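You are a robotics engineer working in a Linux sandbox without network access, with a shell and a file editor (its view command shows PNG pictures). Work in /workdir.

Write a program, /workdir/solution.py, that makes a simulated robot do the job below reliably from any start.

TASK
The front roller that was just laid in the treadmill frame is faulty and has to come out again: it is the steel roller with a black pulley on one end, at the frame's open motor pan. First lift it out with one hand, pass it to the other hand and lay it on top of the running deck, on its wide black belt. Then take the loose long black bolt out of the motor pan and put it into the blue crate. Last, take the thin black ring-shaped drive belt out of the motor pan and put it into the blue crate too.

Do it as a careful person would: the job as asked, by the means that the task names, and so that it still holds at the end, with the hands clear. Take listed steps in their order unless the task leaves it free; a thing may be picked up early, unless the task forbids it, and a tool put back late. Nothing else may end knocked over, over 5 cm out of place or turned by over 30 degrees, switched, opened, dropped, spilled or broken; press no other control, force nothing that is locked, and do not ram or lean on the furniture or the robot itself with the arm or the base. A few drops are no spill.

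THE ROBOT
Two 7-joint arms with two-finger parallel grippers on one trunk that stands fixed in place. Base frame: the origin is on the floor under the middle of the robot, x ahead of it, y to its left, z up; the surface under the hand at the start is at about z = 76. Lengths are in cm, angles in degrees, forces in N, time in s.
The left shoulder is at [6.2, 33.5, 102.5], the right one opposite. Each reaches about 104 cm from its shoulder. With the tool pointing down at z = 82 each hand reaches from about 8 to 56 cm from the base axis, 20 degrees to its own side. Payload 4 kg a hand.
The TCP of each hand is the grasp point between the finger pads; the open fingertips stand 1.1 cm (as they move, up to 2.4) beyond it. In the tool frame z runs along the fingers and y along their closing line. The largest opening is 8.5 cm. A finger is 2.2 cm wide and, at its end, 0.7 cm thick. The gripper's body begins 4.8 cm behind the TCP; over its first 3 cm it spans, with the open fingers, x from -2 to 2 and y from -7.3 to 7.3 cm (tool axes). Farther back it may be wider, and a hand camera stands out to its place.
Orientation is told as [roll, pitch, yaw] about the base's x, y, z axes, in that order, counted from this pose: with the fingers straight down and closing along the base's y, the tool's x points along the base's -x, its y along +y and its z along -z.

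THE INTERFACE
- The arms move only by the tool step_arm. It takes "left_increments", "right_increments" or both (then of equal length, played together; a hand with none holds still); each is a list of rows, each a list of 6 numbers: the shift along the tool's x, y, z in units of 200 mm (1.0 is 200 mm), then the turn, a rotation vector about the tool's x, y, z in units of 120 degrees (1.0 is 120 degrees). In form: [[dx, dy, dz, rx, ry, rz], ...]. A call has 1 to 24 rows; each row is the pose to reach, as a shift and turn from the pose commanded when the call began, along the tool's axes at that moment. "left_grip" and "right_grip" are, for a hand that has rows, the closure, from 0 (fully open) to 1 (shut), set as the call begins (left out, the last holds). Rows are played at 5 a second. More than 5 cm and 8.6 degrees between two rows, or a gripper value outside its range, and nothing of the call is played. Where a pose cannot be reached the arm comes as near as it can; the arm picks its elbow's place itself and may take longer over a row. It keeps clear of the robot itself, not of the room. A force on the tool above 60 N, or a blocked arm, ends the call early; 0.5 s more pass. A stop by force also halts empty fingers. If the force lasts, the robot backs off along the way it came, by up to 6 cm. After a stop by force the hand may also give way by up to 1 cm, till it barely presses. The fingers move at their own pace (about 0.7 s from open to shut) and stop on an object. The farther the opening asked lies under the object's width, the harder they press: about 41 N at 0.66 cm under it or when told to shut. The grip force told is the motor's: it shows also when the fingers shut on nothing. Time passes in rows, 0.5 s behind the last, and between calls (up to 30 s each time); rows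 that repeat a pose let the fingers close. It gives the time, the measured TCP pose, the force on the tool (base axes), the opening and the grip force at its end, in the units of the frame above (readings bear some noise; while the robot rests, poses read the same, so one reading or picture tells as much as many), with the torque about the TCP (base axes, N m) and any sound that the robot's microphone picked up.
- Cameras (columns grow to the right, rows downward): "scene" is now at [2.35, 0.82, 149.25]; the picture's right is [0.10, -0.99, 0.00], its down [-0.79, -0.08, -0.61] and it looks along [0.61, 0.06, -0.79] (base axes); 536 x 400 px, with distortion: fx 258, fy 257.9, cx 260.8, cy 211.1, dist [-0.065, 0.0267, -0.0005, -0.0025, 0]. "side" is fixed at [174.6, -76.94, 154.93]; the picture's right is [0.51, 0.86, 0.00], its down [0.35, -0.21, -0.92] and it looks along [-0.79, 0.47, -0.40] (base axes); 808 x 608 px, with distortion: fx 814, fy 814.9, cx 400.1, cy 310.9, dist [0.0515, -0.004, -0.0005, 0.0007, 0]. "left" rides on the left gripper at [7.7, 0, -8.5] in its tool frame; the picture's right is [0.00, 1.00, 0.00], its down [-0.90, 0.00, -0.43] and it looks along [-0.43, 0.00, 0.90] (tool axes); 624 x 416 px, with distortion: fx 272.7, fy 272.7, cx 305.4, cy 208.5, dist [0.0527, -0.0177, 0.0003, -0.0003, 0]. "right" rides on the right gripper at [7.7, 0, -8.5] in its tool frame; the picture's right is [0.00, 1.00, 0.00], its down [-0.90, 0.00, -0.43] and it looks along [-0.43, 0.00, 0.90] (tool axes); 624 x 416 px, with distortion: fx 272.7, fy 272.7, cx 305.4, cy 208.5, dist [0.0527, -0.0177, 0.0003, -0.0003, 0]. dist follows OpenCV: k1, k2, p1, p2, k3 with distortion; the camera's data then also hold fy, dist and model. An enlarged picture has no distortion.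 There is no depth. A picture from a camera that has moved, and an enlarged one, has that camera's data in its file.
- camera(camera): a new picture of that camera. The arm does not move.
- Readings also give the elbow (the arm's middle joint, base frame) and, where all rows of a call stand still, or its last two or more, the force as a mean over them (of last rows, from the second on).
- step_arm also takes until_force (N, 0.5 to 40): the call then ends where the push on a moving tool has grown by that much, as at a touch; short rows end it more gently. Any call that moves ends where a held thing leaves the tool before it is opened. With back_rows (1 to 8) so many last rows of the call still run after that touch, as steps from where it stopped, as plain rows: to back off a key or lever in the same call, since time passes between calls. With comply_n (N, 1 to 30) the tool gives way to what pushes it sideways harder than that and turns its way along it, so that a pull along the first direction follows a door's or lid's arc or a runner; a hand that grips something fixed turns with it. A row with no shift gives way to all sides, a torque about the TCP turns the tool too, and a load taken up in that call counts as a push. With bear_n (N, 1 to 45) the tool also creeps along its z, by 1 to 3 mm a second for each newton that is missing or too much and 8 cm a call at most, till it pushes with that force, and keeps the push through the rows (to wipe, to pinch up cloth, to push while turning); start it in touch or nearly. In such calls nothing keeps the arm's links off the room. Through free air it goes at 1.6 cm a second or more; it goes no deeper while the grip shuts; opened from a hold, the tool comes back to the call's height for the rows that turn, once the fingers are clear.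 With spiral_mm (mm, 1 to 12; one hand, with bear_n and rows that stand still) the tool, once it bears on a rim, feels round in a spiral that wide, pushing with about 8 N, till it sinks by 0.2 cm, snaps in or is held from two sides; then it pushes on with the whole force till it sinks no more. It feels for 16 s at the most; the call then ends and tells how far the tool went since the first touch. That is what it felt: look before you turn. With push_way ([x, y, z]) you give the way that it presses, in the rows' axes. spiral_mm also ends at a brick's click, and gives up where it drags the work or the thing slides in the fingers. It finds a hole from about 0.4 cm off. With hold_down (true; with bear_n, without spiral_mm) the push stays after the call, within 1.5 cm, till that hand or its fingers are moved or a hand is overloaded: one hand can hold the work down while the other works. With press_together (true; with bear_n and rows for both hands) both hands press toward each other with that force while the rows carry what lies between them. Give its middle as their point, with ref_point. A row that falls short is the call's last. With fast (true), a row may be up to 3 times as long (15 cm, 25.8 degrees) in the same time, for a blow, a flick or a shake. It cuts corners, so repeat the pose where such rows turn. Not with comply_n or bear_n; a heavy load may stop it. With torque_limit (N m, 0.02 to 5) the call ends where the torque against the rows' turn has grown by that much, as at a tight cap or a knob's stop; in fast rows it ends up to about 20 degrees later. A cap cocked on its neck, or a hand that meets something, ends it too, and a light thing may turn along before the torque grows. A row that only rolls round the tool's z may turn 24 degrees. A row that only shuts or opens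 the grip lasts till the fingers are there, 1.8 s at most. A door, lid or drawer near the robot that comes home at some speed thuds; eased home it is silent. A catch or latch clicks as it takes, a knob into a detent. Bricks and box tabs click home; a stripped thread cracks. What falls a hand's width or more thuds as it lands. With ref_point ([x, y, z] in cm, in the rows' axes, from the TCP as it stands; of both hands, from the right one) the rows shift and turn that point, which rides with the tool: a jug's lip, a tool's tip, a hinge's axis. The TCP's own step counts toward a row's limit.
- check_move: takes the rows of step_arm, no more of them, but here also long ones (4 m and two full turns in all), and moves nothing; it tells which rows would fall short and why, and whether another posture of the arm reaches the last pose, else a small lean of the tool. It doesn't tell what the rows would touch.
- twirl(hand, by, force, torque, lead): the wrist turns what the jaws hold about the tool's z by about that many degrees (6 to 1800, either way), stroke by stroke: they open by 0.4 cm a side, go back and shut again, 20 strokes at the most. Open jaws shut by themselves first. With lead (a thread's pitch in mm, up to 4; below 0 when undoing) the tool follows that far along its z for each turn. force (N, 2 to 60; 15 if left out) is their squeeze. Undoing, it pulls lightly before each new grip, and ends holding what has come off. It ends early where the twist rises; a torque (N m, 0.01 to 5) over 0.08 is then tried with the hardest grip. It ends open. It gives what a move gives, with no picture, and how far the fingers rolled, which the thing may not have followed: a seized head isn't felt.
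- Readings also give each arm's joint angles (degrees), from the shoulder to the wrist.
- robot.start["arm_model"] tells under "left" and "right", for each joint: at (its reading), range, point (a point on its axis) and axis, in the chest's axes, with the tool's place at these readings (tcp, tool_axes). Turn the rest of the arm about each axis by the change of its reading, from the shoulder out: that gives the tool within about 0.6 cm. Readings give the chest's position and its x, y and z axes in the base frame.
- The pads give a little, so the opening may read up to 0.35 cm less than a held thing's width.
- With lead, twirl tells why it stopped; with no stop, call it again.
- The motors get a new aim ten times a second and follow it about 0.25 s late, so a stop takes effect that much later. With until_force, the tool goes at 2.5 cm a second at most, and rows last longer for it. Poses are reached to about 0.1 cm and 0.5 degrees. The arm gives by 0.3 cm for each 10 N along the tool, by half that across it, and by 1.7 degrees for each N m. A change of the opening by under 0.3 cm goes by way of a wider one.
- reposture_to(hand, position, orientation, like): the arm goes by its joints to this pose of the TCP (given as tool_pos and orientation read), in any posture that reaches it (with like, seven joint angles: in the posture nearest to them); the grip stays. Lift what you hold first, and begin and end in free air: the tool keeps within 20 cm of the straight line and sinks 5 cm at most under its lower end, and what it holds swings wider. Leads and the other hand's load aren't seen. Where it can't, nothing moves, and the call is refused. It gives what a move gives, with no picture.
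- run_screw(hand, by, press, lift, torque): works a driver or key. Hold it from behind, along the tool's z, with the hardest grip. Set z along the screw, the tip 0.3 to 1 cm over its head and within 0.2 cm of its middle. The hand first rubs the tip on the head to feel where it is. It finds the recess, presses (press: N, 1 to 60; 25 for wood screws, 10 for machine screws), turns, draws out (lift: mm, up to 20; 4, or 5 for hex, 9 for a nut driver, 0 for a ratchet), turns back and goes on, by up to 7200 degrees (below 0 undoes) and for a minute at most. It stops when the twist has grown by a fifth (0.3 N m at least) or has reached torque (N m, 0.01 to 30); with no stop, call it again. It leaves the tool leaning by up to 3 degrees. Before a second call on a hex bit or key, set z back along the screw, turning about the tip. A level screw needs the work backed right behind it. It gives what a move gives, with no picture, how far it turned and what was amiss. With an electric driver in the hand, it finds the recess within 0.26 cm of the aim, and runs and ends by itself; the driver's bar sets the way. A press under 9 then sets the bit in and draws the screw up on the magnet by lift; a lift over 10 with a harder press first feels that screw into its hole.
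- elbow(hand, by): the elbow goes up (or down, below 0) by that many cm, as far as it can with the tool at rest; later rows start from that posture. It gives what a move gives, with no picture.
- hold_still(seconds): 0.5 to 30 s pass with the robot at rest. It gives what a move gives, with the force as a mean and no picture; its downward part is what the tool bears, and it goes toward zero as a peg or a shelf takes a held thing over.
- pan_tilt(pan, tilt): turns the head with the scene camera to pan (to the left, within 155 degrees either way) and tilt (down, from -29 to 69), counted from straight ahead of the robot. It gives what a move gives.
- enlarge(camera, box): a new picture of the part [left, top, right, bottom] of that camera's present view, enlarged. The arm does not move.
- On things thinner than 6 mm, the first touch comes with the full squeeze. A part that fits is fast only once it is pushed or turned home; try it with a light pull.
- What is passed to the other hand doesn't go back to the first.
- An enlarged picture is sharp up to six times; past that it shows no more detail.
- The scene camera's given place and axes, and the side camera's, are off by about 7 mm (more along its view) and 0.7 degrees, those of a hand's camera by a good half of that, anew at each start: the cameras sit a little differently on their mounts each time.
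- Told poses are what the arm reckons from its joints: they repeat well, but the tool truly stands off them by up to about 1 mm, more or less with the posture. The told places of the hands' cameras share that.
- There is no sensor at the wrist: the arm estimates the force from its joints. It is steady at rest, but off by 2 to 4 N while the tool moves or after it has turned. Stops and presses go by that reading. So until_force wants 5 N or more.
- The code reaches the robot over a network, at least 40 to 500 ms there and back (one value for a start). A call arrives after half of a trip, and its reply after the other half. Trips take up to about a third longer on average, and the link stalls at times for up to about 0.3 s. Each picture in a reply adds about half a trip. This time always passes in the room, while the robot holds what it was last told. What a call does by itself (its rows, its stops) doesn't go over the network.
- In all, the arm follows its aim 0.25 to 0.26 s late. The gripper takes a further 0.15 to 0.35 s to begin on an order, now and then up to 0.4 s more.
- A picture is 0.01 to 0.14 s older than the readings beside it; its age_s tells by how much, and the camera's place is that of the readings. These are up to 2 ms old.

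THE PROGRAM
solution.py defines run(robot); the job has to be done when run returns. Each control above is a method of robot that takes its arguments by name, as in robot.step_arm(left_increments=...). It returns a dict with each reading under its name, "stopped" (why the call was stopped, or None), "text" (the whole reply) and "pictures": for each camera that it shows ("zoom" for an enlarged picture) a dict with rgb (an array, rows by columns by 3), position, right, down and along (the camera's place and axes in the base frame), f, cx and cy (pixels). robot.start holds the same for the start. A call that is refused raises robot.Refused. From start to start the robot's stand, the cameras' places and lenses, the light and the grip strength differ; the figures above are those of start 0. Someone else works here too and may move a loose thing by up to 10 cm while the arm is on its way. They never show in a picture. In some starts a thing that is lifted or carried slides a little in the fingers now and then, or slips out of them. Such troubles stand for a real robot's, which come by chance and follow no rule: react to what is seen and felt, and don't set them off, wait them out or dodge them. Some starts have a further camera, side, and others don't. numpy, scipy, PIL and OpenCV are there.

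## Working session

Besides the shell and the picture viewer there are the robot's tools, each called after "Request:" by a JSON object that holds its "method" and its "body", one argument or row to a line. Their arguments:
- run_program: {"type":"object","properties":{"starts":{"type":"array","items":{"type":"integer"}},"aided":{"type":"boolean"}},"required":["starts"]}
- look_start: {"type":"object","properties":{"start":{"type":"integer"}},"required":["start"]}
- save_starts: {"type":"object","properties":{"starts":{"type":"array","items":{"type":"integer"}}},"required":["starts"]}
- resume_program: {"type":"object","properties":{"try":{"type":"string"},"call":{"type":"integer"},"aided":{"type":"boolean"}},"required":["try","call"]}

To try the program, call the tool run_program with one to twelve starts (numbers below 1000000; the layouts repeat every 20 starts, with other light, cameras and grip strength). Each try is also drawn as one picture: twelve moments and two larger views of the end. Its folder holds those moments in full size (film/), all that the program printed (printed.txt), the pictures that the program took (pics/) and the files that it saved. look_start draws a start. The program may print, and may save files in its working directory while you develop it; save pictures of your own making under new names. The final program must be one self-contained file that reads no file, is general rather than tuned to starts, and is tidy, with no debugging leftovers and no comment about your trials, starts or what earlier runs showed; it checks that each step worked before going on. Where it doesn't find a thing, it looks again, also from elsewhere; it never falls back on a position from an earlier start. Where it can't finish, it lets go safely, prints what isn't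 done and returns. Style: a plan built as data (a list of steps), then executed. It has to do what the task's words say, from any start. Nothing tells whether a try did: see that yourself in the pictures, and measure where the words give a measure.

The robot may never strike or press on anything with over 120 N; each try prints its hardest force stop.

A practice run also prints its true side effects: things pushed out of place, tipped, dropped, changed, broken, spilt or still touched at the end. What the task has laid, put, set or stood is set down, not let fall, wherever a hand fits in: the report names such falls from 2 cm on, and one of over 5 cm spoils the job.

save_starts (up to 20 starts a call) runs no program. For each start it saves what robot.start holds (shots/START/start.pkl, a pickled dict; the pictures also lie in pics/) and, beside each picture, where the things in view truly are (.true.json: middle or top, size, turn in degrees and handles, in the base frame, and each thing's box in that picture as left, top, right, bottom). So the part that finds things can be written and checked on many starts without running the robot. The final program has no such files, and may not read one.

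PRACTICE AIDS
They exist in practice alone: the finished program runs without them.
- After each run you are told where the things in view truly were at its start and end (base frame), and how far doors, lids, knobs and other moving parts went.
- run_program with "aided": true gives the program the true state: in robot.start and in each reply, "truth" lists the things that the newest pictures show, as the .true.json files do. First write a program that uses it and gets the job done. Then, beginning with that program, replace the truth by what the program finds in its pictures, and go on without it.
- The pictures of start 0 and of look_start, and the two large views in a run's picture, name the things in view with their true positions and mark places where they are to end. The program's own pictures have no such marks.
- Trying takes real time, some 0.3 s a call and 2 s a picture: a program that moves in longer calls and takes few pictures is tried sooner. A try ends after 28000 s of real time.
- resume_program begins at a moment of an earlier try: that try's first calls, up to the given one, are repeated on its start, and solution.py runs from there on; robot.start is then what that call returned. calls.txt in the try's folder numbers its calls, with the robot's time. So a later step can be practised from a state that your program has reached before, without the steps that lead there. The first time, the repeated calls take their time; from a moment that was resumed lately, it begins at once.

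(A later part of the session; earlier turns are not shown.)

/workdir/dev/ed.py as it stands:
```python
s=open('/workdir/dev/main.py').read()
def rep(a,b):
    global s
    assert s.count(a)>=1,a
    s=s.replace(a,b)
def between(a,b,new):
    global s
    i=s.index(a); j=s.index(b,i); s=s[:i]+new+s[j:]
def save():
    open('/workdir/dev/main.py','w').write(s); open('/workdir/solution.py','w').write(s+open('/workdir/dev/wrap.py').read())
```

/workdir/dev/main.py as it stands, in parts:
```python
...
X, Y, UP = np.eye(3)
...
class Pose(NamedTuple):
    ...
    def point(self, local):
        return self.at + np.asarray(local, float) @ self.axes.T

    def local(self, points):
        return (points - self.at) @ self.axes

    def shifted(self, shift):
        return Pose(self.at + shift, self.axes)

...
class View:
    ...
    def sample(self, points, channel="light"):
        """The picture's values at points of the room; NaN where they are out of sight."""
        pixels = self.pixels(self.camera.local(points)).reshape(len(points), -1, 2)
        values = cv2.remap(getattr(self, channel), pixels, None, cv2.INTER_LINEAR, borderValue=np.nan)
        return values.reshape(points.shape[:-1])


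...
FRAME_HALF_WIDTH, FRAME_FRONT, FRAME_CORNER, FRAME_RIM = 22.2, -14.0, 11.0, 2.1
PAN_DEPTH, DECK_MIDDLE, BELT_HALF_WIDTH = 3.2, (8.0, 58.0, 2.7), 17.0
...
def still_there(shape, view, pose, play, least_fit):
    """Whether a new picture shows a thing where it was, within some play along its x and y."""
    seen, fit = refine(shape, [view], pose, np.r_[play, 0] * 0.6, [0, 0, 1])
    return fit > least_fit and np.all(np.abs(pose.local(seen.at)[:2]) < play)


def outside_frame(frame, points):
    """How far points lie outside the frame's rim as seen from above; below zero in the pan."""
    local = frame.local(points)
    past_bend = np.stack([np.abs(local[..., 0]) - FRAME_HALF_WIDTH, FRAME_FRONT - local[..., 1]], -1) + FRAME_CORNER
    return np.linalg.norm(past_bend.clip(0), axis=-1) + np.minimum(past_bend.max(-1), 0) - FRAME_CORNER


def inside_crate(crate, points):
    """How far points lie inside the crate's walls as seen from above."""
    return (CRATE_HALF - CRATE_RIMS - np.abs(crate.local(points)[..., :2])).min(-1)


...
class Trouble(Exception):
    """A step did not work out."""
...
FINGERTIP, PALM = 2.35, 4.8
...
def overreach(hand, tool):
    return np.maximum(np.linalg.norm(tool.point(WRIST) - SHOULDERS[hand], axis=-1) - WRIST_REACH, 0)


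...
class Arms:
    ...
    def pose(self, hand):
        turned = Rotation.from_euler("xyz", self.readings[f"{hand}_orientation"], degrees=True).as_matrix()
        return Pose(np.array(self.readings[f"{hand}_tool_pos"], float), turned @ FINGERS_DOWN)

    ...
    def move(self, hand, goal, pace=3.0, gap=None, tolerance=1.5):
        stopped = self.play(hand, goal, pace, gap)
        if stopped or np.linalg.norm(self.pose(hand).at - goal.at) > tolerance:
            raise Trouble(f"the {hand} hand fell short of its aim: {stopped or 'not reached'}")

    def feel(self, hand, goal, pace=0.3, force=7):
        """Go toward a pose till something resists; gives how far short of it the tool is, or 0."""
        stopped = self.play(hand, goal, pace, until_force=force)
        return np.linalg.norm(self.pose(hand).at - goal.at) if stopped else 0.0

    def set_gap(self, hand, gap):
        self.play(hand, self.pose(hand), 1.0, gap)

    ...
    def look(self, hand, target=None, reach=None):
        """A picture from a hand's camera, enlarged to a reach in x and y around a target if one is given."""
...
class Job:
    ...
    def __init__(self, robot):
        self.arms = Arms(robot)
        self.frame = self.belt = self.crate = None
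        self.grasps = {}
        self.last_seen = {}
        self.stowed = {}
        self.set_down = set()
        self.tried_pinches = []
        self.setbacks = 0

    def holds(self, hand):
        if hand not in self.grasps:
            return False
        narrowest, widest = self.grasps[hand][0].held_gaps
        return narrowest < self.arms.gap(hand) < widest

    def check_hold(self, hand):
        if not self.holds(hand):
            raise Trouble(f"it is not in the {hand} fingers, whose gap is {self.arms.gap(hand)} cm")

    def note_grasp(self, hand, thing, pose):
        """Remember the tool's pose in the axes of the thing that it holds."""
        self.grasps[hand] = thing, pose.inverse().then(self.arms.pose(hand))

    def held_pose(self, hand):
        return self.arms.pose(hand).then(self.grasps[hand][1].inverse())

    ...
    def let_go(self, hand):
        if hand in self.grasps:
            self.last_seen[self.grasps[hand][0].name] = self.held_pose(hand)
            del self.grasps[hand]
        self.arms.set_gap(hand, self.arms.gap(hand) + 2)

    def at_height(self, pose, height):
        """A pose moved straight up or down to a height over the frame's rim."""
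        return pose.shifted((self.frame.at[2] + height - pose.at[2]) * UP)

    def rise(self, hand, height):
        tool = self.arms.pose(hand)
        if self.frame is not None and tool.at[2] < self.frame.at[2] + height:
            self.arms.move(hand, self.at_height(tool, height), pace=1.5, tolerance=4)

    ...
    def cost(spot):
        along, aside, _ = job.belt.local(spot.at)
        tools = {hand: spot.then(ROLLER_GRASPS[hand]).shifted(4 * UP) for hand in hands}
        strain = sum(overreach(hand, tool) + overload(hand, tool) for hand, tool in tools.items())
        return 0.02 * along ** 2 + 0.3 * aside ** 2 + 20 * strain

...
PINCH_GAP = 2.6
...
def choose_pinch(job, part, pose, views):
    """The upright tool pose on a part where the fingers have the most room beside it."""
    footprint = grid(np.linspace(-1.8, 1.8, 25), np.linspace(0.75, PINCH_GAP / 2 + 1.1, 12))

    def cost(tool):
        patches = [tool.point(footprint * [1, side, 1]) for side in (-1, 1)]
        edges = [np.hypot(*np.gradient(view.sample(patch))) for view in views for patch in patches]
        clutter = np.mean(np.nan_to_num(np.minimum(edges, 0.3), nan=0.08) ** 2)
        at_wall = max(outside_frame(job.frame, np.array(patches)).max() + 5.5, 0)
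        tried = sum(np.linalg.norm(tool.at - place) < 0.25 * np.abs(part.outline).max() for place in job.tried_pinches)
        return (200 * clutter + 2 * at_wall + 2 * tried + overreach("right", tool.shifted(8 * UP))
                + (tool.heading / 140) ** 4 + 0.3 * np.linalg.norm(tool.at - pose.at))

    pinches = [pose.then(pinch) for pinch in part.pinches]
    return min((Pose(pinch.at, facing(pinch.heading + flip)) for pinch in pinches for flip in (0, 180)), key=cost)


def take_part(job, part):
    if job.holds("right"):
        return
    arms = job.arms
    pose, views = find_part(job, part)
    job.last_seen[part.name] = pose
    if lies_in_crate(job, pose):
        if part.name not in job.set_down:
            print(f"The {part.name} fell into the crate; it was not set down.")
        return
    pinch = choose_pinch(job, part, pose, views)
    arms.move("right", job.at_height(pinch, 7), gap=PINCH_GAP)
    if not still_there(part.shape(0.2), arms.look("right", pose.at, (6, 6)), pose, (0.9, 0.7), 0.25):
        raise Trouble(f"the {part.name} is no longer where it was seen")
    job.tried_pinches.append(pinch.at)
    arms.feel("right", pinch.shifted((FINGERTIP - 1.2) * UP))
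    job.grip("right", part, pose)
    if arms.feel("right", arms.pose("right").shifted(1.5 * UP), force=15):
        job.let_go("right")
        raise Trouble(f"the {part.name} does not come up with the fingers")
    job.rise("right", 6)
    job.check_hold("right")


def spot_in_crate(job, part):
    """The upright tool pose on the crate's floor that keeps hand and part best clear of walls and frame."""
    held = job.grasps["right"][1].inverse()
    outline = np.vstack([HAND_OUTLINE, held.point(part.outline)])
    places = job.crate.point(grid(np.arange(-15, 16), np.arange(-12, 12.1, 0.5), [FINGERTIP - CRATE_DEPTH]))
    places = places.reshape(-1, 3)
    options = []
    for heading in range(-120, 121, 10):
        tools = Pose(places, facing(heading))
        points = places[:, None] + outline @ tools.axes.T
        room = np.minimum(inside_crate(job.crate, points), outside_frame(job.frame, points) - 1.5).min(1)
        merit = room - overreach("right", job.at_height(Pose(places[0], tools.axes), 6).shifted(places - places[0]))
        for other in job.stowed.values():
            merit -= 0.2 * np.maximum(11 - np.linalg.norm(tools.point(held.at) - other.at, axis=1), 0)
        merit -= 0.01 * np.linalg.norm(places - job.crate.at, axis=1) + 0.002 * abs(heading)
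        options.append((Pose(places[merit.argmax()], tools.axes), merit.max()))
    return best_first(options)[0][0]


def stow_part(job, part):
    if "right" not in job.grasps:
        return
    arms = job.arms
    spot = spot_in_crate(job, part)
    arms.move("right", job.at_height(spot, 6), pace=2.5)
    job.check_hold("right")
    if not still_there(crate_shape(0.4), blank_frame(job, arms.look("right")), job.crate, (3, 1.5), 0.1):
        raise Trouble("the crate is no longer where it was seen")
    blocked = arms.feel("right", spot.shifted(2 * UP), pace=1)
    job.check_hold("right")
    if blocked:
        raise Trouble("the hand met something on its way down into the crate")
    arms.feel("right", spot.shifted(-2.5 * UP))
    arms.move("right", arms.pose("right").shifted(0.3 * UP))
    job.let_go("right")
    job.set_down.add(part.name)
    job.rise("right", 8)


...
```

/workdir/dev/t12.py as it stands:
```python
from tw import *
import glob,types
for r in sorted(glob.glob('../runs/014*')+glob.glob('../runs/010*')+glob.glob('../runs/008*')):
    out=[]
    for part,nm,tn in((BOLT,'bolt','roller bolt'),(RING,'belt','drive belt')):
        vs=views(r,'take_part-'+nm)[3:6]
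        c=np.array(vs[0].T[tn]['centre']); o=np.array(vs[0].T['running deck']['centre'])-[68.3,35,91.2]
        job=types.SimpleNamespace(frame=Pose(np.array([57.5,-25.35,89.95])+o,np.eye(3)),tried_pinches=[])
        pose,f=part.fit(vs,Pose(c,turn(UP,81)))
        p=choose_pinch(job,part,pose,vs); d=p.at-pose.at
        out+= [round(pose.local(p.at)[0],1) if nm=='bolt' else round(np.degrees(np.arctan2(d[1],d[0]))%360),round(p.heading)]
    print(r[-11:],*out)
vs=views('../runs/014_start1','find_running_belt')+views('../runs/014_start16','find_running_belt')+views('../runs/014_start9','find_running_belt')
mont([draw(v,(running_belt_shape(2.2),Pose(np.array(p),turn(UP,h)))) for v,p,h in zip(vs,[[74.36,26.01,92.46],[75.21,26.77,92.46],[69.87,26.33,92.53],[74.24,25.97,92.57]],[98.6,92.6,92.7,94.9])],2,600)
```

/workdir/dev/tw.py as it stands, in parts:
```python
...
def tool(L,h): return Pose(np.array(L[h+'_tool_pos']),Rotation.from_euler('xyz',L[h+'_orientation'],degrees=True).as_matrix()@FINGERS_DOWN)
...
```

View /workdir/dev/z.png

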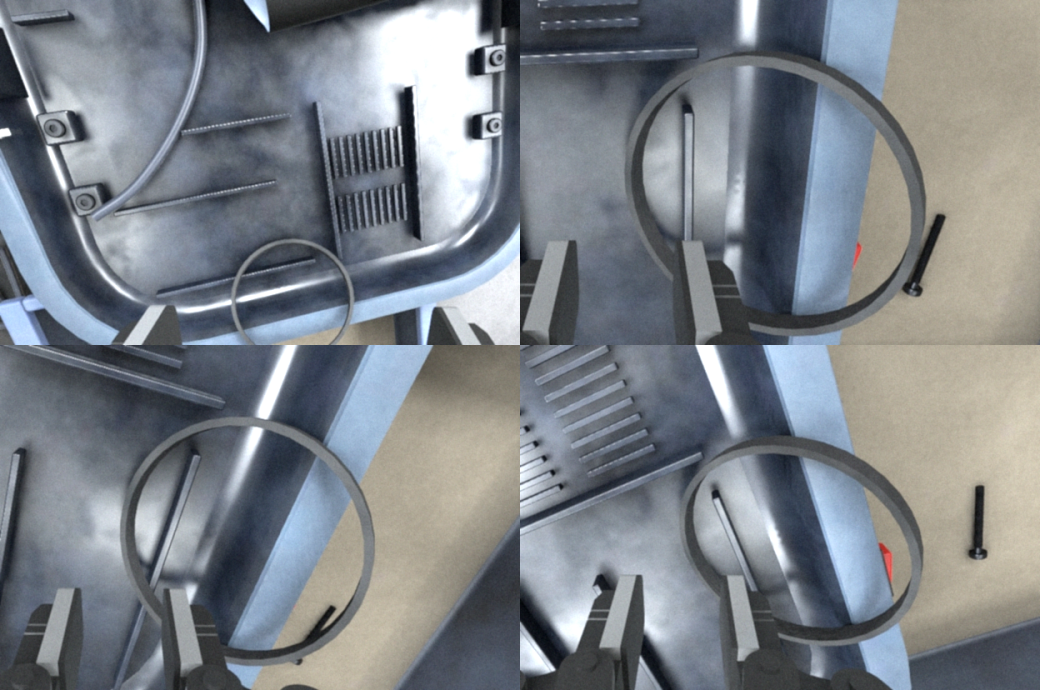

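```bash
cd /workdir/dev; python3 - <<'EOF'
from ed import *
between('    def cost(tool):\n        patches','    pinches = [pose.then','''    def cost(tool):
        height = tool.at[2] - job.frame.at[2]
        patches = np.array([tool.point(footprint * [1, side, 1]) for side in (-1, 1)])
        edges = [np.hypot(*np.gradient(view.sample(patch))) for view in views for patch in patches]
        clutter = np.mean(np.nan_to_num(np.minimum(edges, 0.3), nan=0.08) ** 2) * np.interp(height, [-0.5, 1], [1, 0.2])
        in_wall = max(frame_height(job.frame, patches).max() + 0.6 - height, 0)
        missed = sum(np.linalg.norm(tool.at - place) < 0.4 * np.abs(part.outline).max() for place in job.missed_pinches)
        return (200 * clutter + 3 * in_wall + 2 * missed + overreach("right", tool.shifted(8 * UP))
                + (tool.heading / 140) ** 4 + 0.3 * np.linalg.norm(tool.at - pose.at))

''')
rep('''def inside_crate(''','''def frame_height(frame, points):
    """How high the pan and its wall stand under points, with a berth for the switch on the outside."""
    return np.interp(outside_frame(frame, points), [-5.5, -FRAME_RIM, 2, 2.1], [-PAN_DEPTH, 0, 0, -20])


def inside_crate(''')
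rep('self.tried_pinches','self.missed_pinches')
between('    arms.move("right", job.at_height(pinch, 7)','def spot_in_crate','''    top = max(pose.point(part.outline)[:, 2].max() - job.frame.at[2], 0)
    arms.move("right", job.at_height(pinch, top + 7), gap=PINCH_GAP)
    if not still_there(part.shape(0.2), arms.look("right", pose.at, (6, 6)), pose, (1.0, 0.8), 0.25):
        raise Trouble(f"the {part.name} is no longer where it was seen")
    arms.feel("right", pinch.shifted((FINGERTIP - 1.2) * UP))
    arms.set_gap("right", 0)
    job.note_grasp("right", part, pose)
    if not job.holds("right") or arms.feel("right", arms.pose("right").shifted(1.5 * UP), force=15):
        job.missed_pinches.append(pinch.at)
        job.let_go("right")
        raise Trouble(f"the {part.name} does not come up with the fingers")
    hangs = arms.pose("right").at[2] - job.held_pose("right").point(part.outline)[:, 2].min()
    job.rise("right", max(hangs, FINGERTIP) + 3.5)
    job.check_hold("right")


''')
rep('''    arms.move("right", job.at_height(spot, 6), pace=2.5)
''','''    arms.move("right", spot.shifted((arms.pose("right").at - spot.at) * UP), pace=2.5)
''')
save()
EOF
sed -i 's/tried_pinches/missed_pinches/; s#glob.glob(.../runs/008\*.)#glob.glob("../runs/017_start2")+glob.glob("../runs/016*")#; /^vs=views/,$d' t12.py; python3 t12.py | tr '\n' ';'
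python3 mkf.py 0:take_part-bolt:right:2:1 1:stow_part-bolt:right:1:0.4 2:stow_part-bolt:right:1:0.47 10:take_part-belt:right:2:1 4:stow_part-belt:right:1:0.3 5:stow_part-belt:right:1:0.45
```

```text
010_start10 0.1 81 169 80;/014_start0 0.1 81 166 77;/014_start1 0.1 82 169 78;014_start12 0.1 82 168 79;014_start14 0.1 81 173 83;014_start15 0.1 82 168 76;014_start16 0.1 81 172 82;014_start17 0.1 81 171 81;014_start19 0.1 82 119 30;/014_start2 0.1 81 171 81;/014_start3 0.1 81 172 82;/014_start8 0.1 81 170 80;/014_start9 0.1 81 171 82;16_start101 0.1 81 165 74;16_start102 0.1 81 173 84;16_start103 0.1 81 171 81;16_start104 0.1 82 175 85;16_start105 0.1 81 169 80;16_start106 0.1 81 170 80;16_start107 0.1 81 165 76;16_start108 0.1 81 167 77;16_start109 0.1 81 163 72;16_start111 0.1 82 171 81;16_start112 0.1 81 169 80;16_start118 0.1 81 166 76;/017_start2 -1.1 84 265 -4;
```

```bash
cd /workdir/dev; python3 - <<'EOF'
from ed import *
rep('''    hangs = arms.pose("right").at[2] - job.held_pose("right").point(part.outline)[:, 2].min()
    job.rise("right", max(hangs, FINGERTIP) + 3.5)
''','''    job.rise("right", clear_height(job, part))
''')
rep('''spot.shifted((arms.pose("right").at - spot.at) * UP), pace=2.5)''','''job.at_height(spot, clear_height(job, part)), pace=2.5)''')
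rep('''def take_part(job''','''def clear_height(job, part):
    """How high the upright hand has to be for the fingertips and the held part to pass over the frame."""
    return max(job.grasps["right"][1].local(part.outline)[:, 2].max(), FINGERTIP) + 3.5


def take_part(job''')
save()
EOF
python3 mkf.py 0:take_part-bolt:right:2:1 1:stow_part-bolt:right:1:0.4 2:stow_part-bolt:right:1:0.47 10:take_part-belt:right:2:1 4:stow_part-belt:right:1:0.3 5:stow_part-belt:right:1:0.45
```

```text
(no output)
```

Request:
{"method": "run_program", "body": {
  "starts": [0,1,2,10,4,5],
  "aided": true
}}

```text
start 0: the program ran to its end; ended at 326 s after 145 calls; force stops 0; side effects: none; picture: runs/018_start0/film.png
truly, at the start (base frame, cm): front roller middle [58.4, -22.7, 90.9], turned -92.0 degrees; running deck middle [68.3, 35.0, 91.2], turned -85.0 degrees; roller bolt middle [48.5, -30.1, 87.3], turned 0.0 degrees; blue parts crate middle [49.8, -47.2, 80.9], turned -90.0 degrees; drive belt middle [58.3, -31.0, 88.5], turned -90.0 degrees; red mains switch middle [50.9, -39.9, 88.7], turned to -12.0 degrees (shut -12.0, open 12.0); treadmill base frame middle [57.2, 23.5, 87.9], turned -90.0 degrees; motor pan screw middle [40.6, -24.8, 88.0], turned -90.0 degrees; loose motor cable middle [47.7, -19.4, 87.7]; treadmill plug middle [44.0, 2.9, 79.4], turned -145.0 degrees; motor pan screw middle [40.4, -19.5, 88.0], turned -90.0 degrees; black hex key middle [48.2, 3.8, 76.2], turned 28.0 degrees; black hex key middle [48.3, 12.6, 76.2], turned -96.0 degrees; black hex key middle [44.7, 9.9, 76.2], turned -112.0 degrees; black hex key middle [49.3, 15.6, 76.2], turned 82.0 degrees; running belt middle [65.0, 35.0, 91.1], its own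 corners [[44.1, 83.4, 91.6], [56.1, -15.3, 89.2], [87.9, -12.9, 89.2], [76.1, 87.5, 91.8]], 100% lying open
truly, at the end (base frame, cm): front roller middle [67.6, 30.9, 95.2], turned 1.0 degrees; running deck middle [68.3, 35.0, 91.2], turned -85.0 degrees; roller bolt middle [43.1, -50.6, 76.9], turned 71.0 degrees; blue parts crate middle [49.8, -47.2, 80.9], turned -90.0 degrees; drive belt middle [54.7, -53.2, 76.8], turned -75.0 degrees; running belt middle [65.0, 35.2, 91.1], its own corners [[44.1, 83.4, 91.6], [56.1, -15.3, 89.7], [87.9, -12.8, 89.7], [76.1, 87.5, 91.8]], 100% lying open; red mains switch middle [50.9, -39.9, 88.7], turned to -12.0 degrees (shut -12.0, open 12.0); treadmill base frame middle [57.2, 23.5, 87.9], turned -90.0 degrees; loose motor cable middle [47.7, -19.4, 87.7]; motor pan screw middle [40.6, -24.8, 88.0], turned -90.0 degrees; motor pan screw middle [40.4, -19.5, 88.0], turned -90.0 degrees; motor pan screw middle [74.4, -24.8, 88.0], turned -90.0 degrees; motor pan screw middle [74.6, -19.5, 88.0], turned -90.0 degrees
truly, parts that move: red mains switch turns from -12 (shut) to 12 (open) degrees: -12 at the start, -12 to -12 on the way, -12 at the end; near transport wheel turns from 0 (shut) to 360 (open) degrees: 0 at the start, 0 to 0 on the way, -0 at the end; far transport wheel turns from 0 (shut) to 360 (open) degrees: 0 at the start, 0 to 0 on the way, -0 at the end; green cordless driver bit turns from 0 (shut) to 360 (open) degrees: -0 at the start, -0 to -0 on the way, -0 at the end; blue cordless driver bit turns from 0 (shut) to 360 (open) degrees: -0 at the start, -0 to -0 on the way, -0 at the end; green cordless driver direction switch slides from -4 (shut) to 4 (open) mm: 4 at the start, 4 to 4 on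 the way, 4 at the end
FAULT take_part-bolt right [48.51, -30.37, 95.76]
Could not take the bolt out of the motor pan: the right hand fell short of its aim: the held thing left the tool
Done: the roller lies on the running belt; the bolt and the drive belt are in the crate.
t 326.2 pics 45 cpu 42

start 1: the program ran to its end; ended at 406 s after 212 calls; force stops 0; side effects: roller bolt was dropped, not set down; roller bolt was let fall 5 cm into its place; picture: runs/018_start1/film.png
truly, at the start (base frame, cm): front roller middle [63.4, -27.7, 90.9], turned -92.0 degrees; running deck middle [73.3, 30.0, 91.2], turned -85.0 degrees; roller bolt middle [53.5, -35.1, 87.3], turned 0.0 degrees; blue parts crate middle [54.8, -52.2, 80.9], turned -90.0 degrees; drive belt middle [63.3, -36.0, 88.5], turned -90.0 degrees; treadmill base frame middle [62.2, 18.5, 87.9], turned -90.0 degrees; treadmill plug middle [49.0, -2.1, 79.4], turned -145.0 degrees; black hex key middle [53.2, -1.2, 76.2], turned 28.0 degrees; black hex key middle [53.3, 7.6, 76.2], turned -96.0 degrees; black hex key middle [49.7, 4.9, 76.2], turned -112.0 degrees; loose motor cable middle [52.7, -24.4, 87.7]; black hex key middle [54.3, 10.6, 76.2], turned 82.0 degrees; motor pan screw middle [45.6, -29.8, 88.0], turned -90.0 degrees; motor pan screw middle [45.4, -24.5, 88.0], turned -90.0 degrees; black hex key middle [50.2, 12.1, 76.2], turned 81.0 degrees; black hex key middle [44.2, 7.7, 76.2], turned 90.0 degrees
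truly, at the end (base frame, cm): front roller middle [69.0, 23.0, 95.2], turned 2.0 degrees; running deck middle [73.3, 30.0, 91.2], turned -85.0 degrees; roller bolt middle [50.8, -39.7, 87.4], turned -95.0 degrees; blue parts crate middle [54.8, -52.2, 80.9], turned -90.0 degrees; drive belt middle [63.4, -36.2, 88.5], turned -90.0 degrees; red mains switch middle [55.9, -44.9, 88.7], turned to -12.0 degrees (shut -12.0, open 12.0); motor pan screw middle [45.6, -29.8, 88.0], turned -90.0 degrees; motor pan screw middle [45.4, -24.5, 88.0], turned -90.0 degrees; loose motor cable middle [52.7, -24.4, 87.7]; near transport wheel middle [38.3, -25.5, 85.3], turned to -0.0 degrees (shut 0.0, open 360.0); mains cord middle [33.5, -27.3, 80.5]; running belt middle [70.0, 30.1, 91.1], its own corners [[49.1, 78.4, 91.6], [61.1, -20.3, 89.6], [92.9, -17.8, 89.5], [81.1, 82.5, 91.8]], 100% lying open; treadmill base frame middle [62.2, 18.5, 87.9], turned -90.0 degrees; grey rag middle [32.8, -16.2, 79.0], its own corners [[29.0, -11.0, 79.0], [29.7, -21.2, 79.3], [36.5, -20.9, 78.6], [36.3, -11.4, 78.7]], 83% lying open; blue cordless driver bit middle [34.4, -11.3, 80.8], turned to -0.0 degrees (shut 0.0, open 360.0); wooden shim middle [28.6, -15.2, 79.8], turned -86.0 degrees
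truly, parts that move: near transport wheel turns from 0 (shut) to 360 (open) degrees: 0 at the start, 0 to 0 on the way, -0 at the end; blue cordless driver bit turns from 0 (shut) to 360 (open) degrees: -0 at the start, -0 to -0 on the way, -0 at the end; red mains switch turns from -12 (shut) to 12 (open) degrees: -12 at the start, -12 to -12 on the way, -12 at the end; far transport wheel turns from 0 (shut) to 360 (open) degrees: 0 at the start, 0 to 0 on the way, -0 at the end; green cordless driver bit turns from 0 (shut) to 360 (open) degrees: -0 at the start, -0 to -0 on the way, -0 at the end; green cordless driver direction switch slides from -4 (shut) to 4 (open) mm: 4 at the start, 4 to 4 on the way, 4 at the end
FAULT stow_part-bolt right [51.63, -41.12, 95.57]
Could not set the bolt down in the crate: the right hand fell short of its aim: the held thing left the tool
Could not take the bolt out of the motor pan: the bolt does not come up with the fingers
Could not take the bolt out of the motor pan: the bolt does not come up with the fingers
Could not take the bolt out of the motor pan: the bolt does not come up with the fingers
Could not take the bolt out of the motor pan: the bolt does not come up with the fingers
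Could not take the bolt out of the motor pan: the bolt does not come up with the fingers
Could not take the bolt out of the motor pan: the bolt does not come up with the fingers
Not done: take the bolt out of the motor pan; set the bolt down in the crate; see the bolt in the crate; find the crate for the drive belt; take the drive belt out of the motor pan; set the drive belt down in the crate; see the drive belt in the crate; take the hands clear.
t 406.1 pics 67 cpu 57

start 2: the program ran to its end; ended at 407 s after 184 calls; force stops 0; side effects: none; picture: runs/018_start2/film.png
truly, at the start (base frame, cm): front roller middle [58.4, -27.7, 90.9], turned -92.0 degrees; running deck middle [68.3, 30.0, 91.2], turned -85.0 degrees; roller bolt middle [48.5, -35.1, 87.3], turned 0.0 degrees; blue parts crate middle [49.8, -52.2, 80.9], turned -90.0 degrees; drive belt middle [58.3, -36.0, 88.5], turned -90.0 degrees; treadmill base frame middle [57.2, 18.5, 87.9], turned -90.0 degrees; treadmill plug middle [44.0, -2.1, 79.4], turned -145.0 degrees; black hex key middle [48.2, -1.2, 76.2], turned 28.0 degrees; motor pan screw middle [40.6, -29.8, 88.0], turned -90.0 degrees; black hex key middle [48.3, 7.6, 76.2], turned -96.0 degrees; loose motor cable middle [47.7, -24.4, 87.7]; black hex key middle [49.3, 10.6, 76.2], turned 82.0 degrees; black hex key middle [44.7, 4.9, 76.2], turned -112.0 degrees; red mains switch middle [50.9, -44.9, 88.7], turned to -12.0 degrees (shut -12.0, open 12.0); black hex key middle [45.2, 12.1, 76.2], turned 81.0 degrees; running belt middle [65.0, 30.0, 91.1], its own corners [[44.1, 78.4, 91.6], [56.1, -20.3, 89.2], [87.9, -17.9, 89.2], [76.1, 82.5, 91.8]], 100% lying open
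truly, at the end (base frame, cm): front roller middle [68.9, 25.8, 95.2], turned 8.0 degrees; running deck middle [68.3, 30.0, 91.2], turned -85.0 degrees; roller bolt middle [42.5, -55.5, 76.9], turned -97.0 degrees; blue parts crate middle [49.8, -52.2, 80.9], turned -90.0 degrees; drive belt middle [56.1, -58.5, 76.8], turned -72.0 degrees; running belt middle [65.0, 30.1, 91.1], its own corners [[44.1, 78.4, 91.6], [56.1, -20.3, 89.4], [87.9, -17.9, 89.3], [76.1, 82.5, 91.8]], 100% lying open; loose motor cable middle [47.7, -24.4, 87.7]; motor pan screw middle [40.6, -29.8, 88.0], turned -90.0 degrees; motor pan screw middle [40.4, -24.5, 88.0], turned -90.0 degrees; red mains switch middle [50.9, -44.9, 88.7], turned to -12.0 degrees (shut -12.0, open 12.0); treadmill base frame middle [57.2, 18.5, 87.9], turned -90.0 degrees; motor pan screw middle [74.4, -29.8, 88.0], turned -90.0 degrees; motor pan screw middle [74.6, -24.5, 88.0], turned -90.0 degrees
truly, parts that move: red mains switch turns from -12 (shut) to 12 (open) degrees: -12 at the start, -12 to -12 on the way, -12 at the end; near transport wheel turns from 0 (shut) to 360 (open) degrees: 0 at the start, 0 to 0 on the way, -0 at the end; far transport wheel turns from 0 (shut) to 360 (open) degrees: 0 at the start, 0 to 0 on the way, -0 at the end; green cordless driver bit turns from 0 (shut) to 360 (open) degrees: -0 at the start, -0 to -0 on the way, -0 at the end; green cordless driver direction switch slides from -4 (shut) to 4 (open) mm: 4 at the start, 4 to 4 on the way, 4 at the end; blue cordless driver bit turns from 0 (shut) to 360 (open) degrees: -0 at the start, -0 to -0 on the way, -0 at the end; green cordless driver trigger slides from 0 (shut) to 7 (open) mm: -0 at the start, -0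 to -0 on the way, -0 at the end
FAULT stow_part-bolt right [46.36, -43.51, 95.94]
Could not set the bolt down in the crate: the right hand fell short of its aim: the held thing left the tool
Could not take the bolt out of the motor pan: the bolt is not to be seen
Done: the roller lies on the running belt; the bolt and the drive belt are in the crate.
t 406.4 pics 62 cpu 57

start 10: the program ran to its end; ended at 332 s after 146 calls; force stops 0; side effects: none; picture: runs/018_start10/film.png
truly, at the start (base frame, cm): front roller middle [63.4, -12.7, 90.9], turned -92.0 degrees; running deck middle [73.3, 45.0, 91.2], turned -85.0 degrees; roller bolt middle [53.5, -20.0, 87.3], turned 0.0 degrees; blue parts crate middle [54.8, -37.2, 80.9], turned -90.0 degrees; drive belt middle [63.3, -21.0, 88.5], turned -90.0 degrees; motor pan screw middle [45.6, -14.8, 88.0], turned -90.0 degrees; motor pan screw middle [45.4, -9.5, 88.0], turned -90.0 degrees; near transport wheel middle [38.3, -10.5, 85.3], turned to 0.0 degrees (shut 0.0, open 360.0); loose motor cable middle [52.7, -9.3, 87.7]; red mains switch middle [55.9, -29.8, 88.7], turned to -12.0 degrees (shut -12.0, open 12.0); blue cordless driver direction switch middle [31.0, 10.1, 82.6], slid to 0.4 (shut -0.4, open 0.4); treadmill plug middle [49.0, 12.9, 79.4], turned -145.0 degrees; blue cordless driver middle [28.9, 10.3, 83.0], turned -87.0 degrees; blue cordless driver bit middle [34.4, 3.7, 80.8], turned to -0.0 degrees (shut 0.0, open 360.0); blue cordless driver trigger middle [29.5, 8.5, 82.8], slid to -0.0 (shut 0.0, open 0.7); treadmill base frame middle [62.2, 33.5, 87.9], turned -90.0 degrees
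truly, at the end (base frame, cm): front roller middle [68.0, 34.4, 95.2], turned 5.0 degrees; running deck middle [73.3, 45.0, 91.2], turned -85.0 degrees; roller bolt middle [47.8, -40.2, 76.9], turned -88.0 degrees; blue parts crate middle [54.8, -37.2, 80.9], turned -90.0 degrees; drive belt middle [63.0, -42.9, 76.8], turned -79.0 degrees; red mains switch middle [55.9, -29.8, 88.7], turned to -12.0 degrees (shut -12.0, open 12.0); treadmill base frame middle [62.2, 33.5, 87.9], turned -90.0 degrees; motor pan screw middle [45.6, -14.8, 88.0], turned -90.0 degrees; running belt middle [70.0, 45.2, 91.1], its own corners [[49.1, 93.4, 91.6], [61.1, -5.3, 89.5], [92.9, -2.8, 89.7], [81.0, 97.5, 91.8]], 100% lying open; loose motor cable middle [52.7, -9.3, 87.7]; motor pan screw middle [45.4, -9.5, 88.0], turned -90.0 degrees
truly, parts that move: near transport wheel turns from 0 (shut) to 360 (open) degrees: 0 at the start, 0 to 0 on the way, -0 at the end; red mains switch turns from -12 (shut) to 12 (open) degrees: -12 at the start, -12 to -12 on the way, -12 at the end; blue cordless driver direction switch slides from -4 (shut) to 4 (open) mm: 4 at the start, 4 to 4 on the way, 4 at the end; blue cordless driver bit turns from 0 (shut) to 360 (open) degrees: -0 at the start, -0 to -0 on the way, -0 at the end; blue cordless driver trigger slides from 0 (shut) to 7 (open) mm: -0 at the start, -0 to -0 on the way, -0 at the end; far transport wheel turns from 0 (shut) to 360 (open) degrees: 0 at the start, 0 to 0 on the way, -0 at the end; green cordless driver bit turns from 0 (shut) to 360 (open) degrees: -0 at the start, -0 to -0 on the way, -0 at the end; green cordless driver direction switch slides from -4 (shut) to 4 (open) mm: 4 at the start, 4 to 4 on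 the way, 4 at the end
FAULT take_part-belt right [58.57, -20.0, 95.99]
Could not take the drive belt out of the motor pan: the right hand fell short of its aim: the held thing left the tool
Done: the roller lies on the running belt; the bolt and the drive belt are in the crate.
t 331.8 pics 45 cpu 48

start 4: the program ran to its end; ended at 323 s after 149 calls; force stops 0; side effects: none; picture: runs/018_start4/film.png
truly, at the start (base frame, cm): front roller middle [63.4, -27.7, 90.9], turned -92.0 degrees; running deck middle [73.3, 30.0, 91.2], turned -85.0 degrees; roller bolt middle [53.5, -35.1, 87.3], turned 0.0 degrees; blue parts crate middle [54.8, -52.2, 80.9], turned -90.0 degrees; drive belt middle [63.3, -36.0, 88.5], turned -90.0 degrees; treadmill base frame middle [62.2, 18.5, 87.9], turned -90.0 degrees; motor pan screw middle [45.6, -29.8, 88.0], turned -90.0 degrees; motor pan screw middle [45.4, -24.5, 88.0], turned -90.0 degrees; treadmill plug middle [49.0, -2.1, 79.4], turned -145.0 degrees; red mains switch middle [55.9, -44.9, 88.7], turned to -12.0 degrees (shut -12.0, open 12.0); near transport wheel middle [38.3, -25.5, 85.3], turned to 0.0 degrees (shut 0.0, open 360.0); loose motor cable middle [52.7, -24.4, 87.7]; black hex key middle [53.2, -1.2, 76.2], turned 28.0 degrees; black hex key middle [49.7, 4.9, 76.2], turned -112.0 degrees; black hex key middle [53.3, 7.6, 76.2], turned -96.0 degrees; black hex key middle [54.3, 10.6, 76.2], turned 82.0 degrees
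truly, at the end (base frame, cm): front roller middle [69.3, 25.5, 95.2], turned 4.0 degrees; running deck middle [73.3, 30.0, 91.2], turned -85.0 degrees; roller bolt middle [47.6, -55.4, 76.9], turned -89.0 degrees; blue parts crate middle [54.8, -52.2, 80.9], turned -90.0 degrees; drive belt middle [58.9, -51.6, 76.8], turned -81.0 degrees; motor pan screw middle [45.6, -29.8, 88.0], turned -90.0 degrees; loose motor cable middle [52.7, -24.4, 87.7]; motor pan screw middle [45.4, -24.5, 88.0], turned -90.0 degrees; running belt middle [70.0, 30.1, 91.1], its own corners [[49.1, 78.4, 91.6], [61.1, -20.3, 89.4], [92.9, -17.9, 89.4], [81.1, 82.5, 91.8]], 100% lying open; red mains switch middle [55.9, -44.9, 88.7], turned to -12.0 degrees (shut -12.0, open 12.0); treadmill base frame middle [62.2, 18.5, 87.9], turned -90.0 degrees; near transport wheel middle [38.3, -25.5, 85.3], turned to -0.0 degrees (shut 0.0, open 360.0)
truly, parts that move: red mains switch turns from -12 (shut) to 12 (open) degrees: -12 at the start, -12 to -12 on the way, -12 at the end; near transport wheel turns from 0 (shut) to 360 (open) degrees: 0 at the start, 0 to 0 on the way, -0 at the end; blue cordless driver bit turns from 0 (shut) to 360 (open) degrees: -0 at the start, -0 to -0 on the way, -0 at the end; far transport wheel turns from 0 (shut) to 360 (open) degrees: 0 at the start, 0 to 0 on the way, -0 at the end; green cordless driver bit turns from 0 (shut) to 360 (open) degrees: -0 at the start, -0 to -0 on the way, -0 at the end
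FAULT stow_part-belt right [57.31, -40.07, 95.58]
Could not set the drive belt down in the crate: the right hand fell short of its aim: the held thing left the tool
Done: the roller lies on the running belt; the bolt and the drive belt are in the crate.
t 323.0 pics 47 cpu 49

start 5: the program ran to its end; ended at 771 s after 333 calls; force stops 0; side effects: drive belt was let fall 4 cm into its place; picture: runs/018_start5/film.png
truly, at the start (base frame, cm): front roller middle [58.4, -27.7, 90.9], turned -92.0 degrees; running deck middle [68.3, 30.0, 91.2], turned -85.0 degrees; roller bolt middle [48.5, -35.1, 87.3], turned 0.0 degrees; blue parts crate middle [49.8, -52.2, 80.9], turned -90.0 degrees; drive belt middle [58.3, -36.0, 88.5], turned -90.0 degrees; treadmill base frame middle [57.2, 18.5, 87.9], turned -90.0 degrees; red mains switch middle [50.9, -44.9, 88.7], turned to -12.0 degrees (shut -12.0, open 12.0); motor pan screw middle [40.6, -29.8, 88.0], turned -90.0 degrees; loose motor cable middle [47.7, -24.4, 87.7]; treadmill plug middle [44.0, -2.1, 79.4], turned -145.0 degrees; motor pan screw middle [40.4, -24.5, 88.0], turned -90.0 degrees; black hex key middle [48.2, -1.2, 76.2], turned 28.0 degrees; black hex key middle [48.3, 7.6, 76.2], turned -96.0 degrees; black hex key middle [44.7, 4.9, 76.2], turned -112.0 degrees; near transport wheel middle [33.3, -25.5, 85.3], turned to 0.0 degrees (shut 0.0, open 360.0); black hex key middle [49.3, 10.6, 76.2], turned 82.0 degrees
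truly, at the end (base frame, cm): front roller middle [69.4, 25.9, 95.2], turned 7.0 degrees; running deck middle [68.3, 30.0, 91.2], turned -85.0 degrees; roller bolt middle [43.0, -55.6, 76.9], turned -89.0 degrees; blue parts crate middle [49.8, -52.2, 80.9], turned -90.0 degrees; drive belt middle [57.0, -43.6, 90.9], turned -81.0 degrees; red mains switch middle [50.9, -44.9, 88.7], turned to -12.0 degrees (shut -12.0, open 12.0); running belt middle [65.0, 30.1, 91.1], its own corners [[44.1, 78.4, 91.6], [56.1, -20.3, 89.5], [87.9, -17.9, 89.5], [76.1, 82.5, 91.8]], 100% lying open; rear roller middle [56.0, -80.1, 78.1], turned -90.0 degrees; empty plastic tub middle [69.0, -73.0, 79.0], turned 0.0 degrees; treadmill base frame middle [57.2, 18.5, 87.9], turned -90.0 degrees; loose motor cable middle [47.7, -24.4, 87.7]
truly, parts that move: red mains switch turns from -12 (shut) to 12 (open) degrees: -12 at the start, -12 to -12 on the way, -12 at the end; near transport wheel turns from 0 (shut) to 360 (open) degrees: 0 at the start, 0 to 0 on the way, -0 at the end; far transport wheel turns from 0 (shut) to 360 (open) degrees: 0 at the start, 0 to 0 on the way, -0 at the end; green cordless driver bit turns from 0 (shut) to 360 (open) degrees: -0 at the start, -0 to -0 on the way, -0 at the end; blue cordless driver bit turns from 0 (shut) to 360 (open) degrees: -0 at the start, -0 to -0 on the way, -0 at the end; green cordless driver direction switch slides from -4 (shut) to 4 (open) mm: 4 at the start, 4 to 4 on the way, 4 at the end; green cordless driver trigger slides from 0 (shut) to 7 (open) mm: -0 at the start, -0 to -0 on the way, -0 at the end; blue cordless driver trigger slides from 0 (shut) to 7 (open) mm: -0 at the start, -0 to -0 on the way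, -0 at the end
FAULT stow_part-belt right [51.99, -43.21, 95.76]
Could not set the drive belt down in the crate: the right hand fell short of its aim: the held thing left the tool
Could not take the drive belt out of the motor pan: the drive belt is not to be seen
Could not take the drive belt out of the motor pan: the drive belt is not to be seen
Could not take the drive belt out of the motor pan: the drive belt is not to be seen
Could not take the drive belt out of the motor pan: the drive belt is not to be seen
Could not take the drive belt out of the motor pan: the drive belt is not to be seen
Could not take the drive belt out of the motor pan: the drive belt is not to be seen
Not done: take the drive belt out of the motor pan; set the drive belt down in the crate; see the drive belt in the crate; take the hands clear.
t 770.7 pics 133 cpu 284
```

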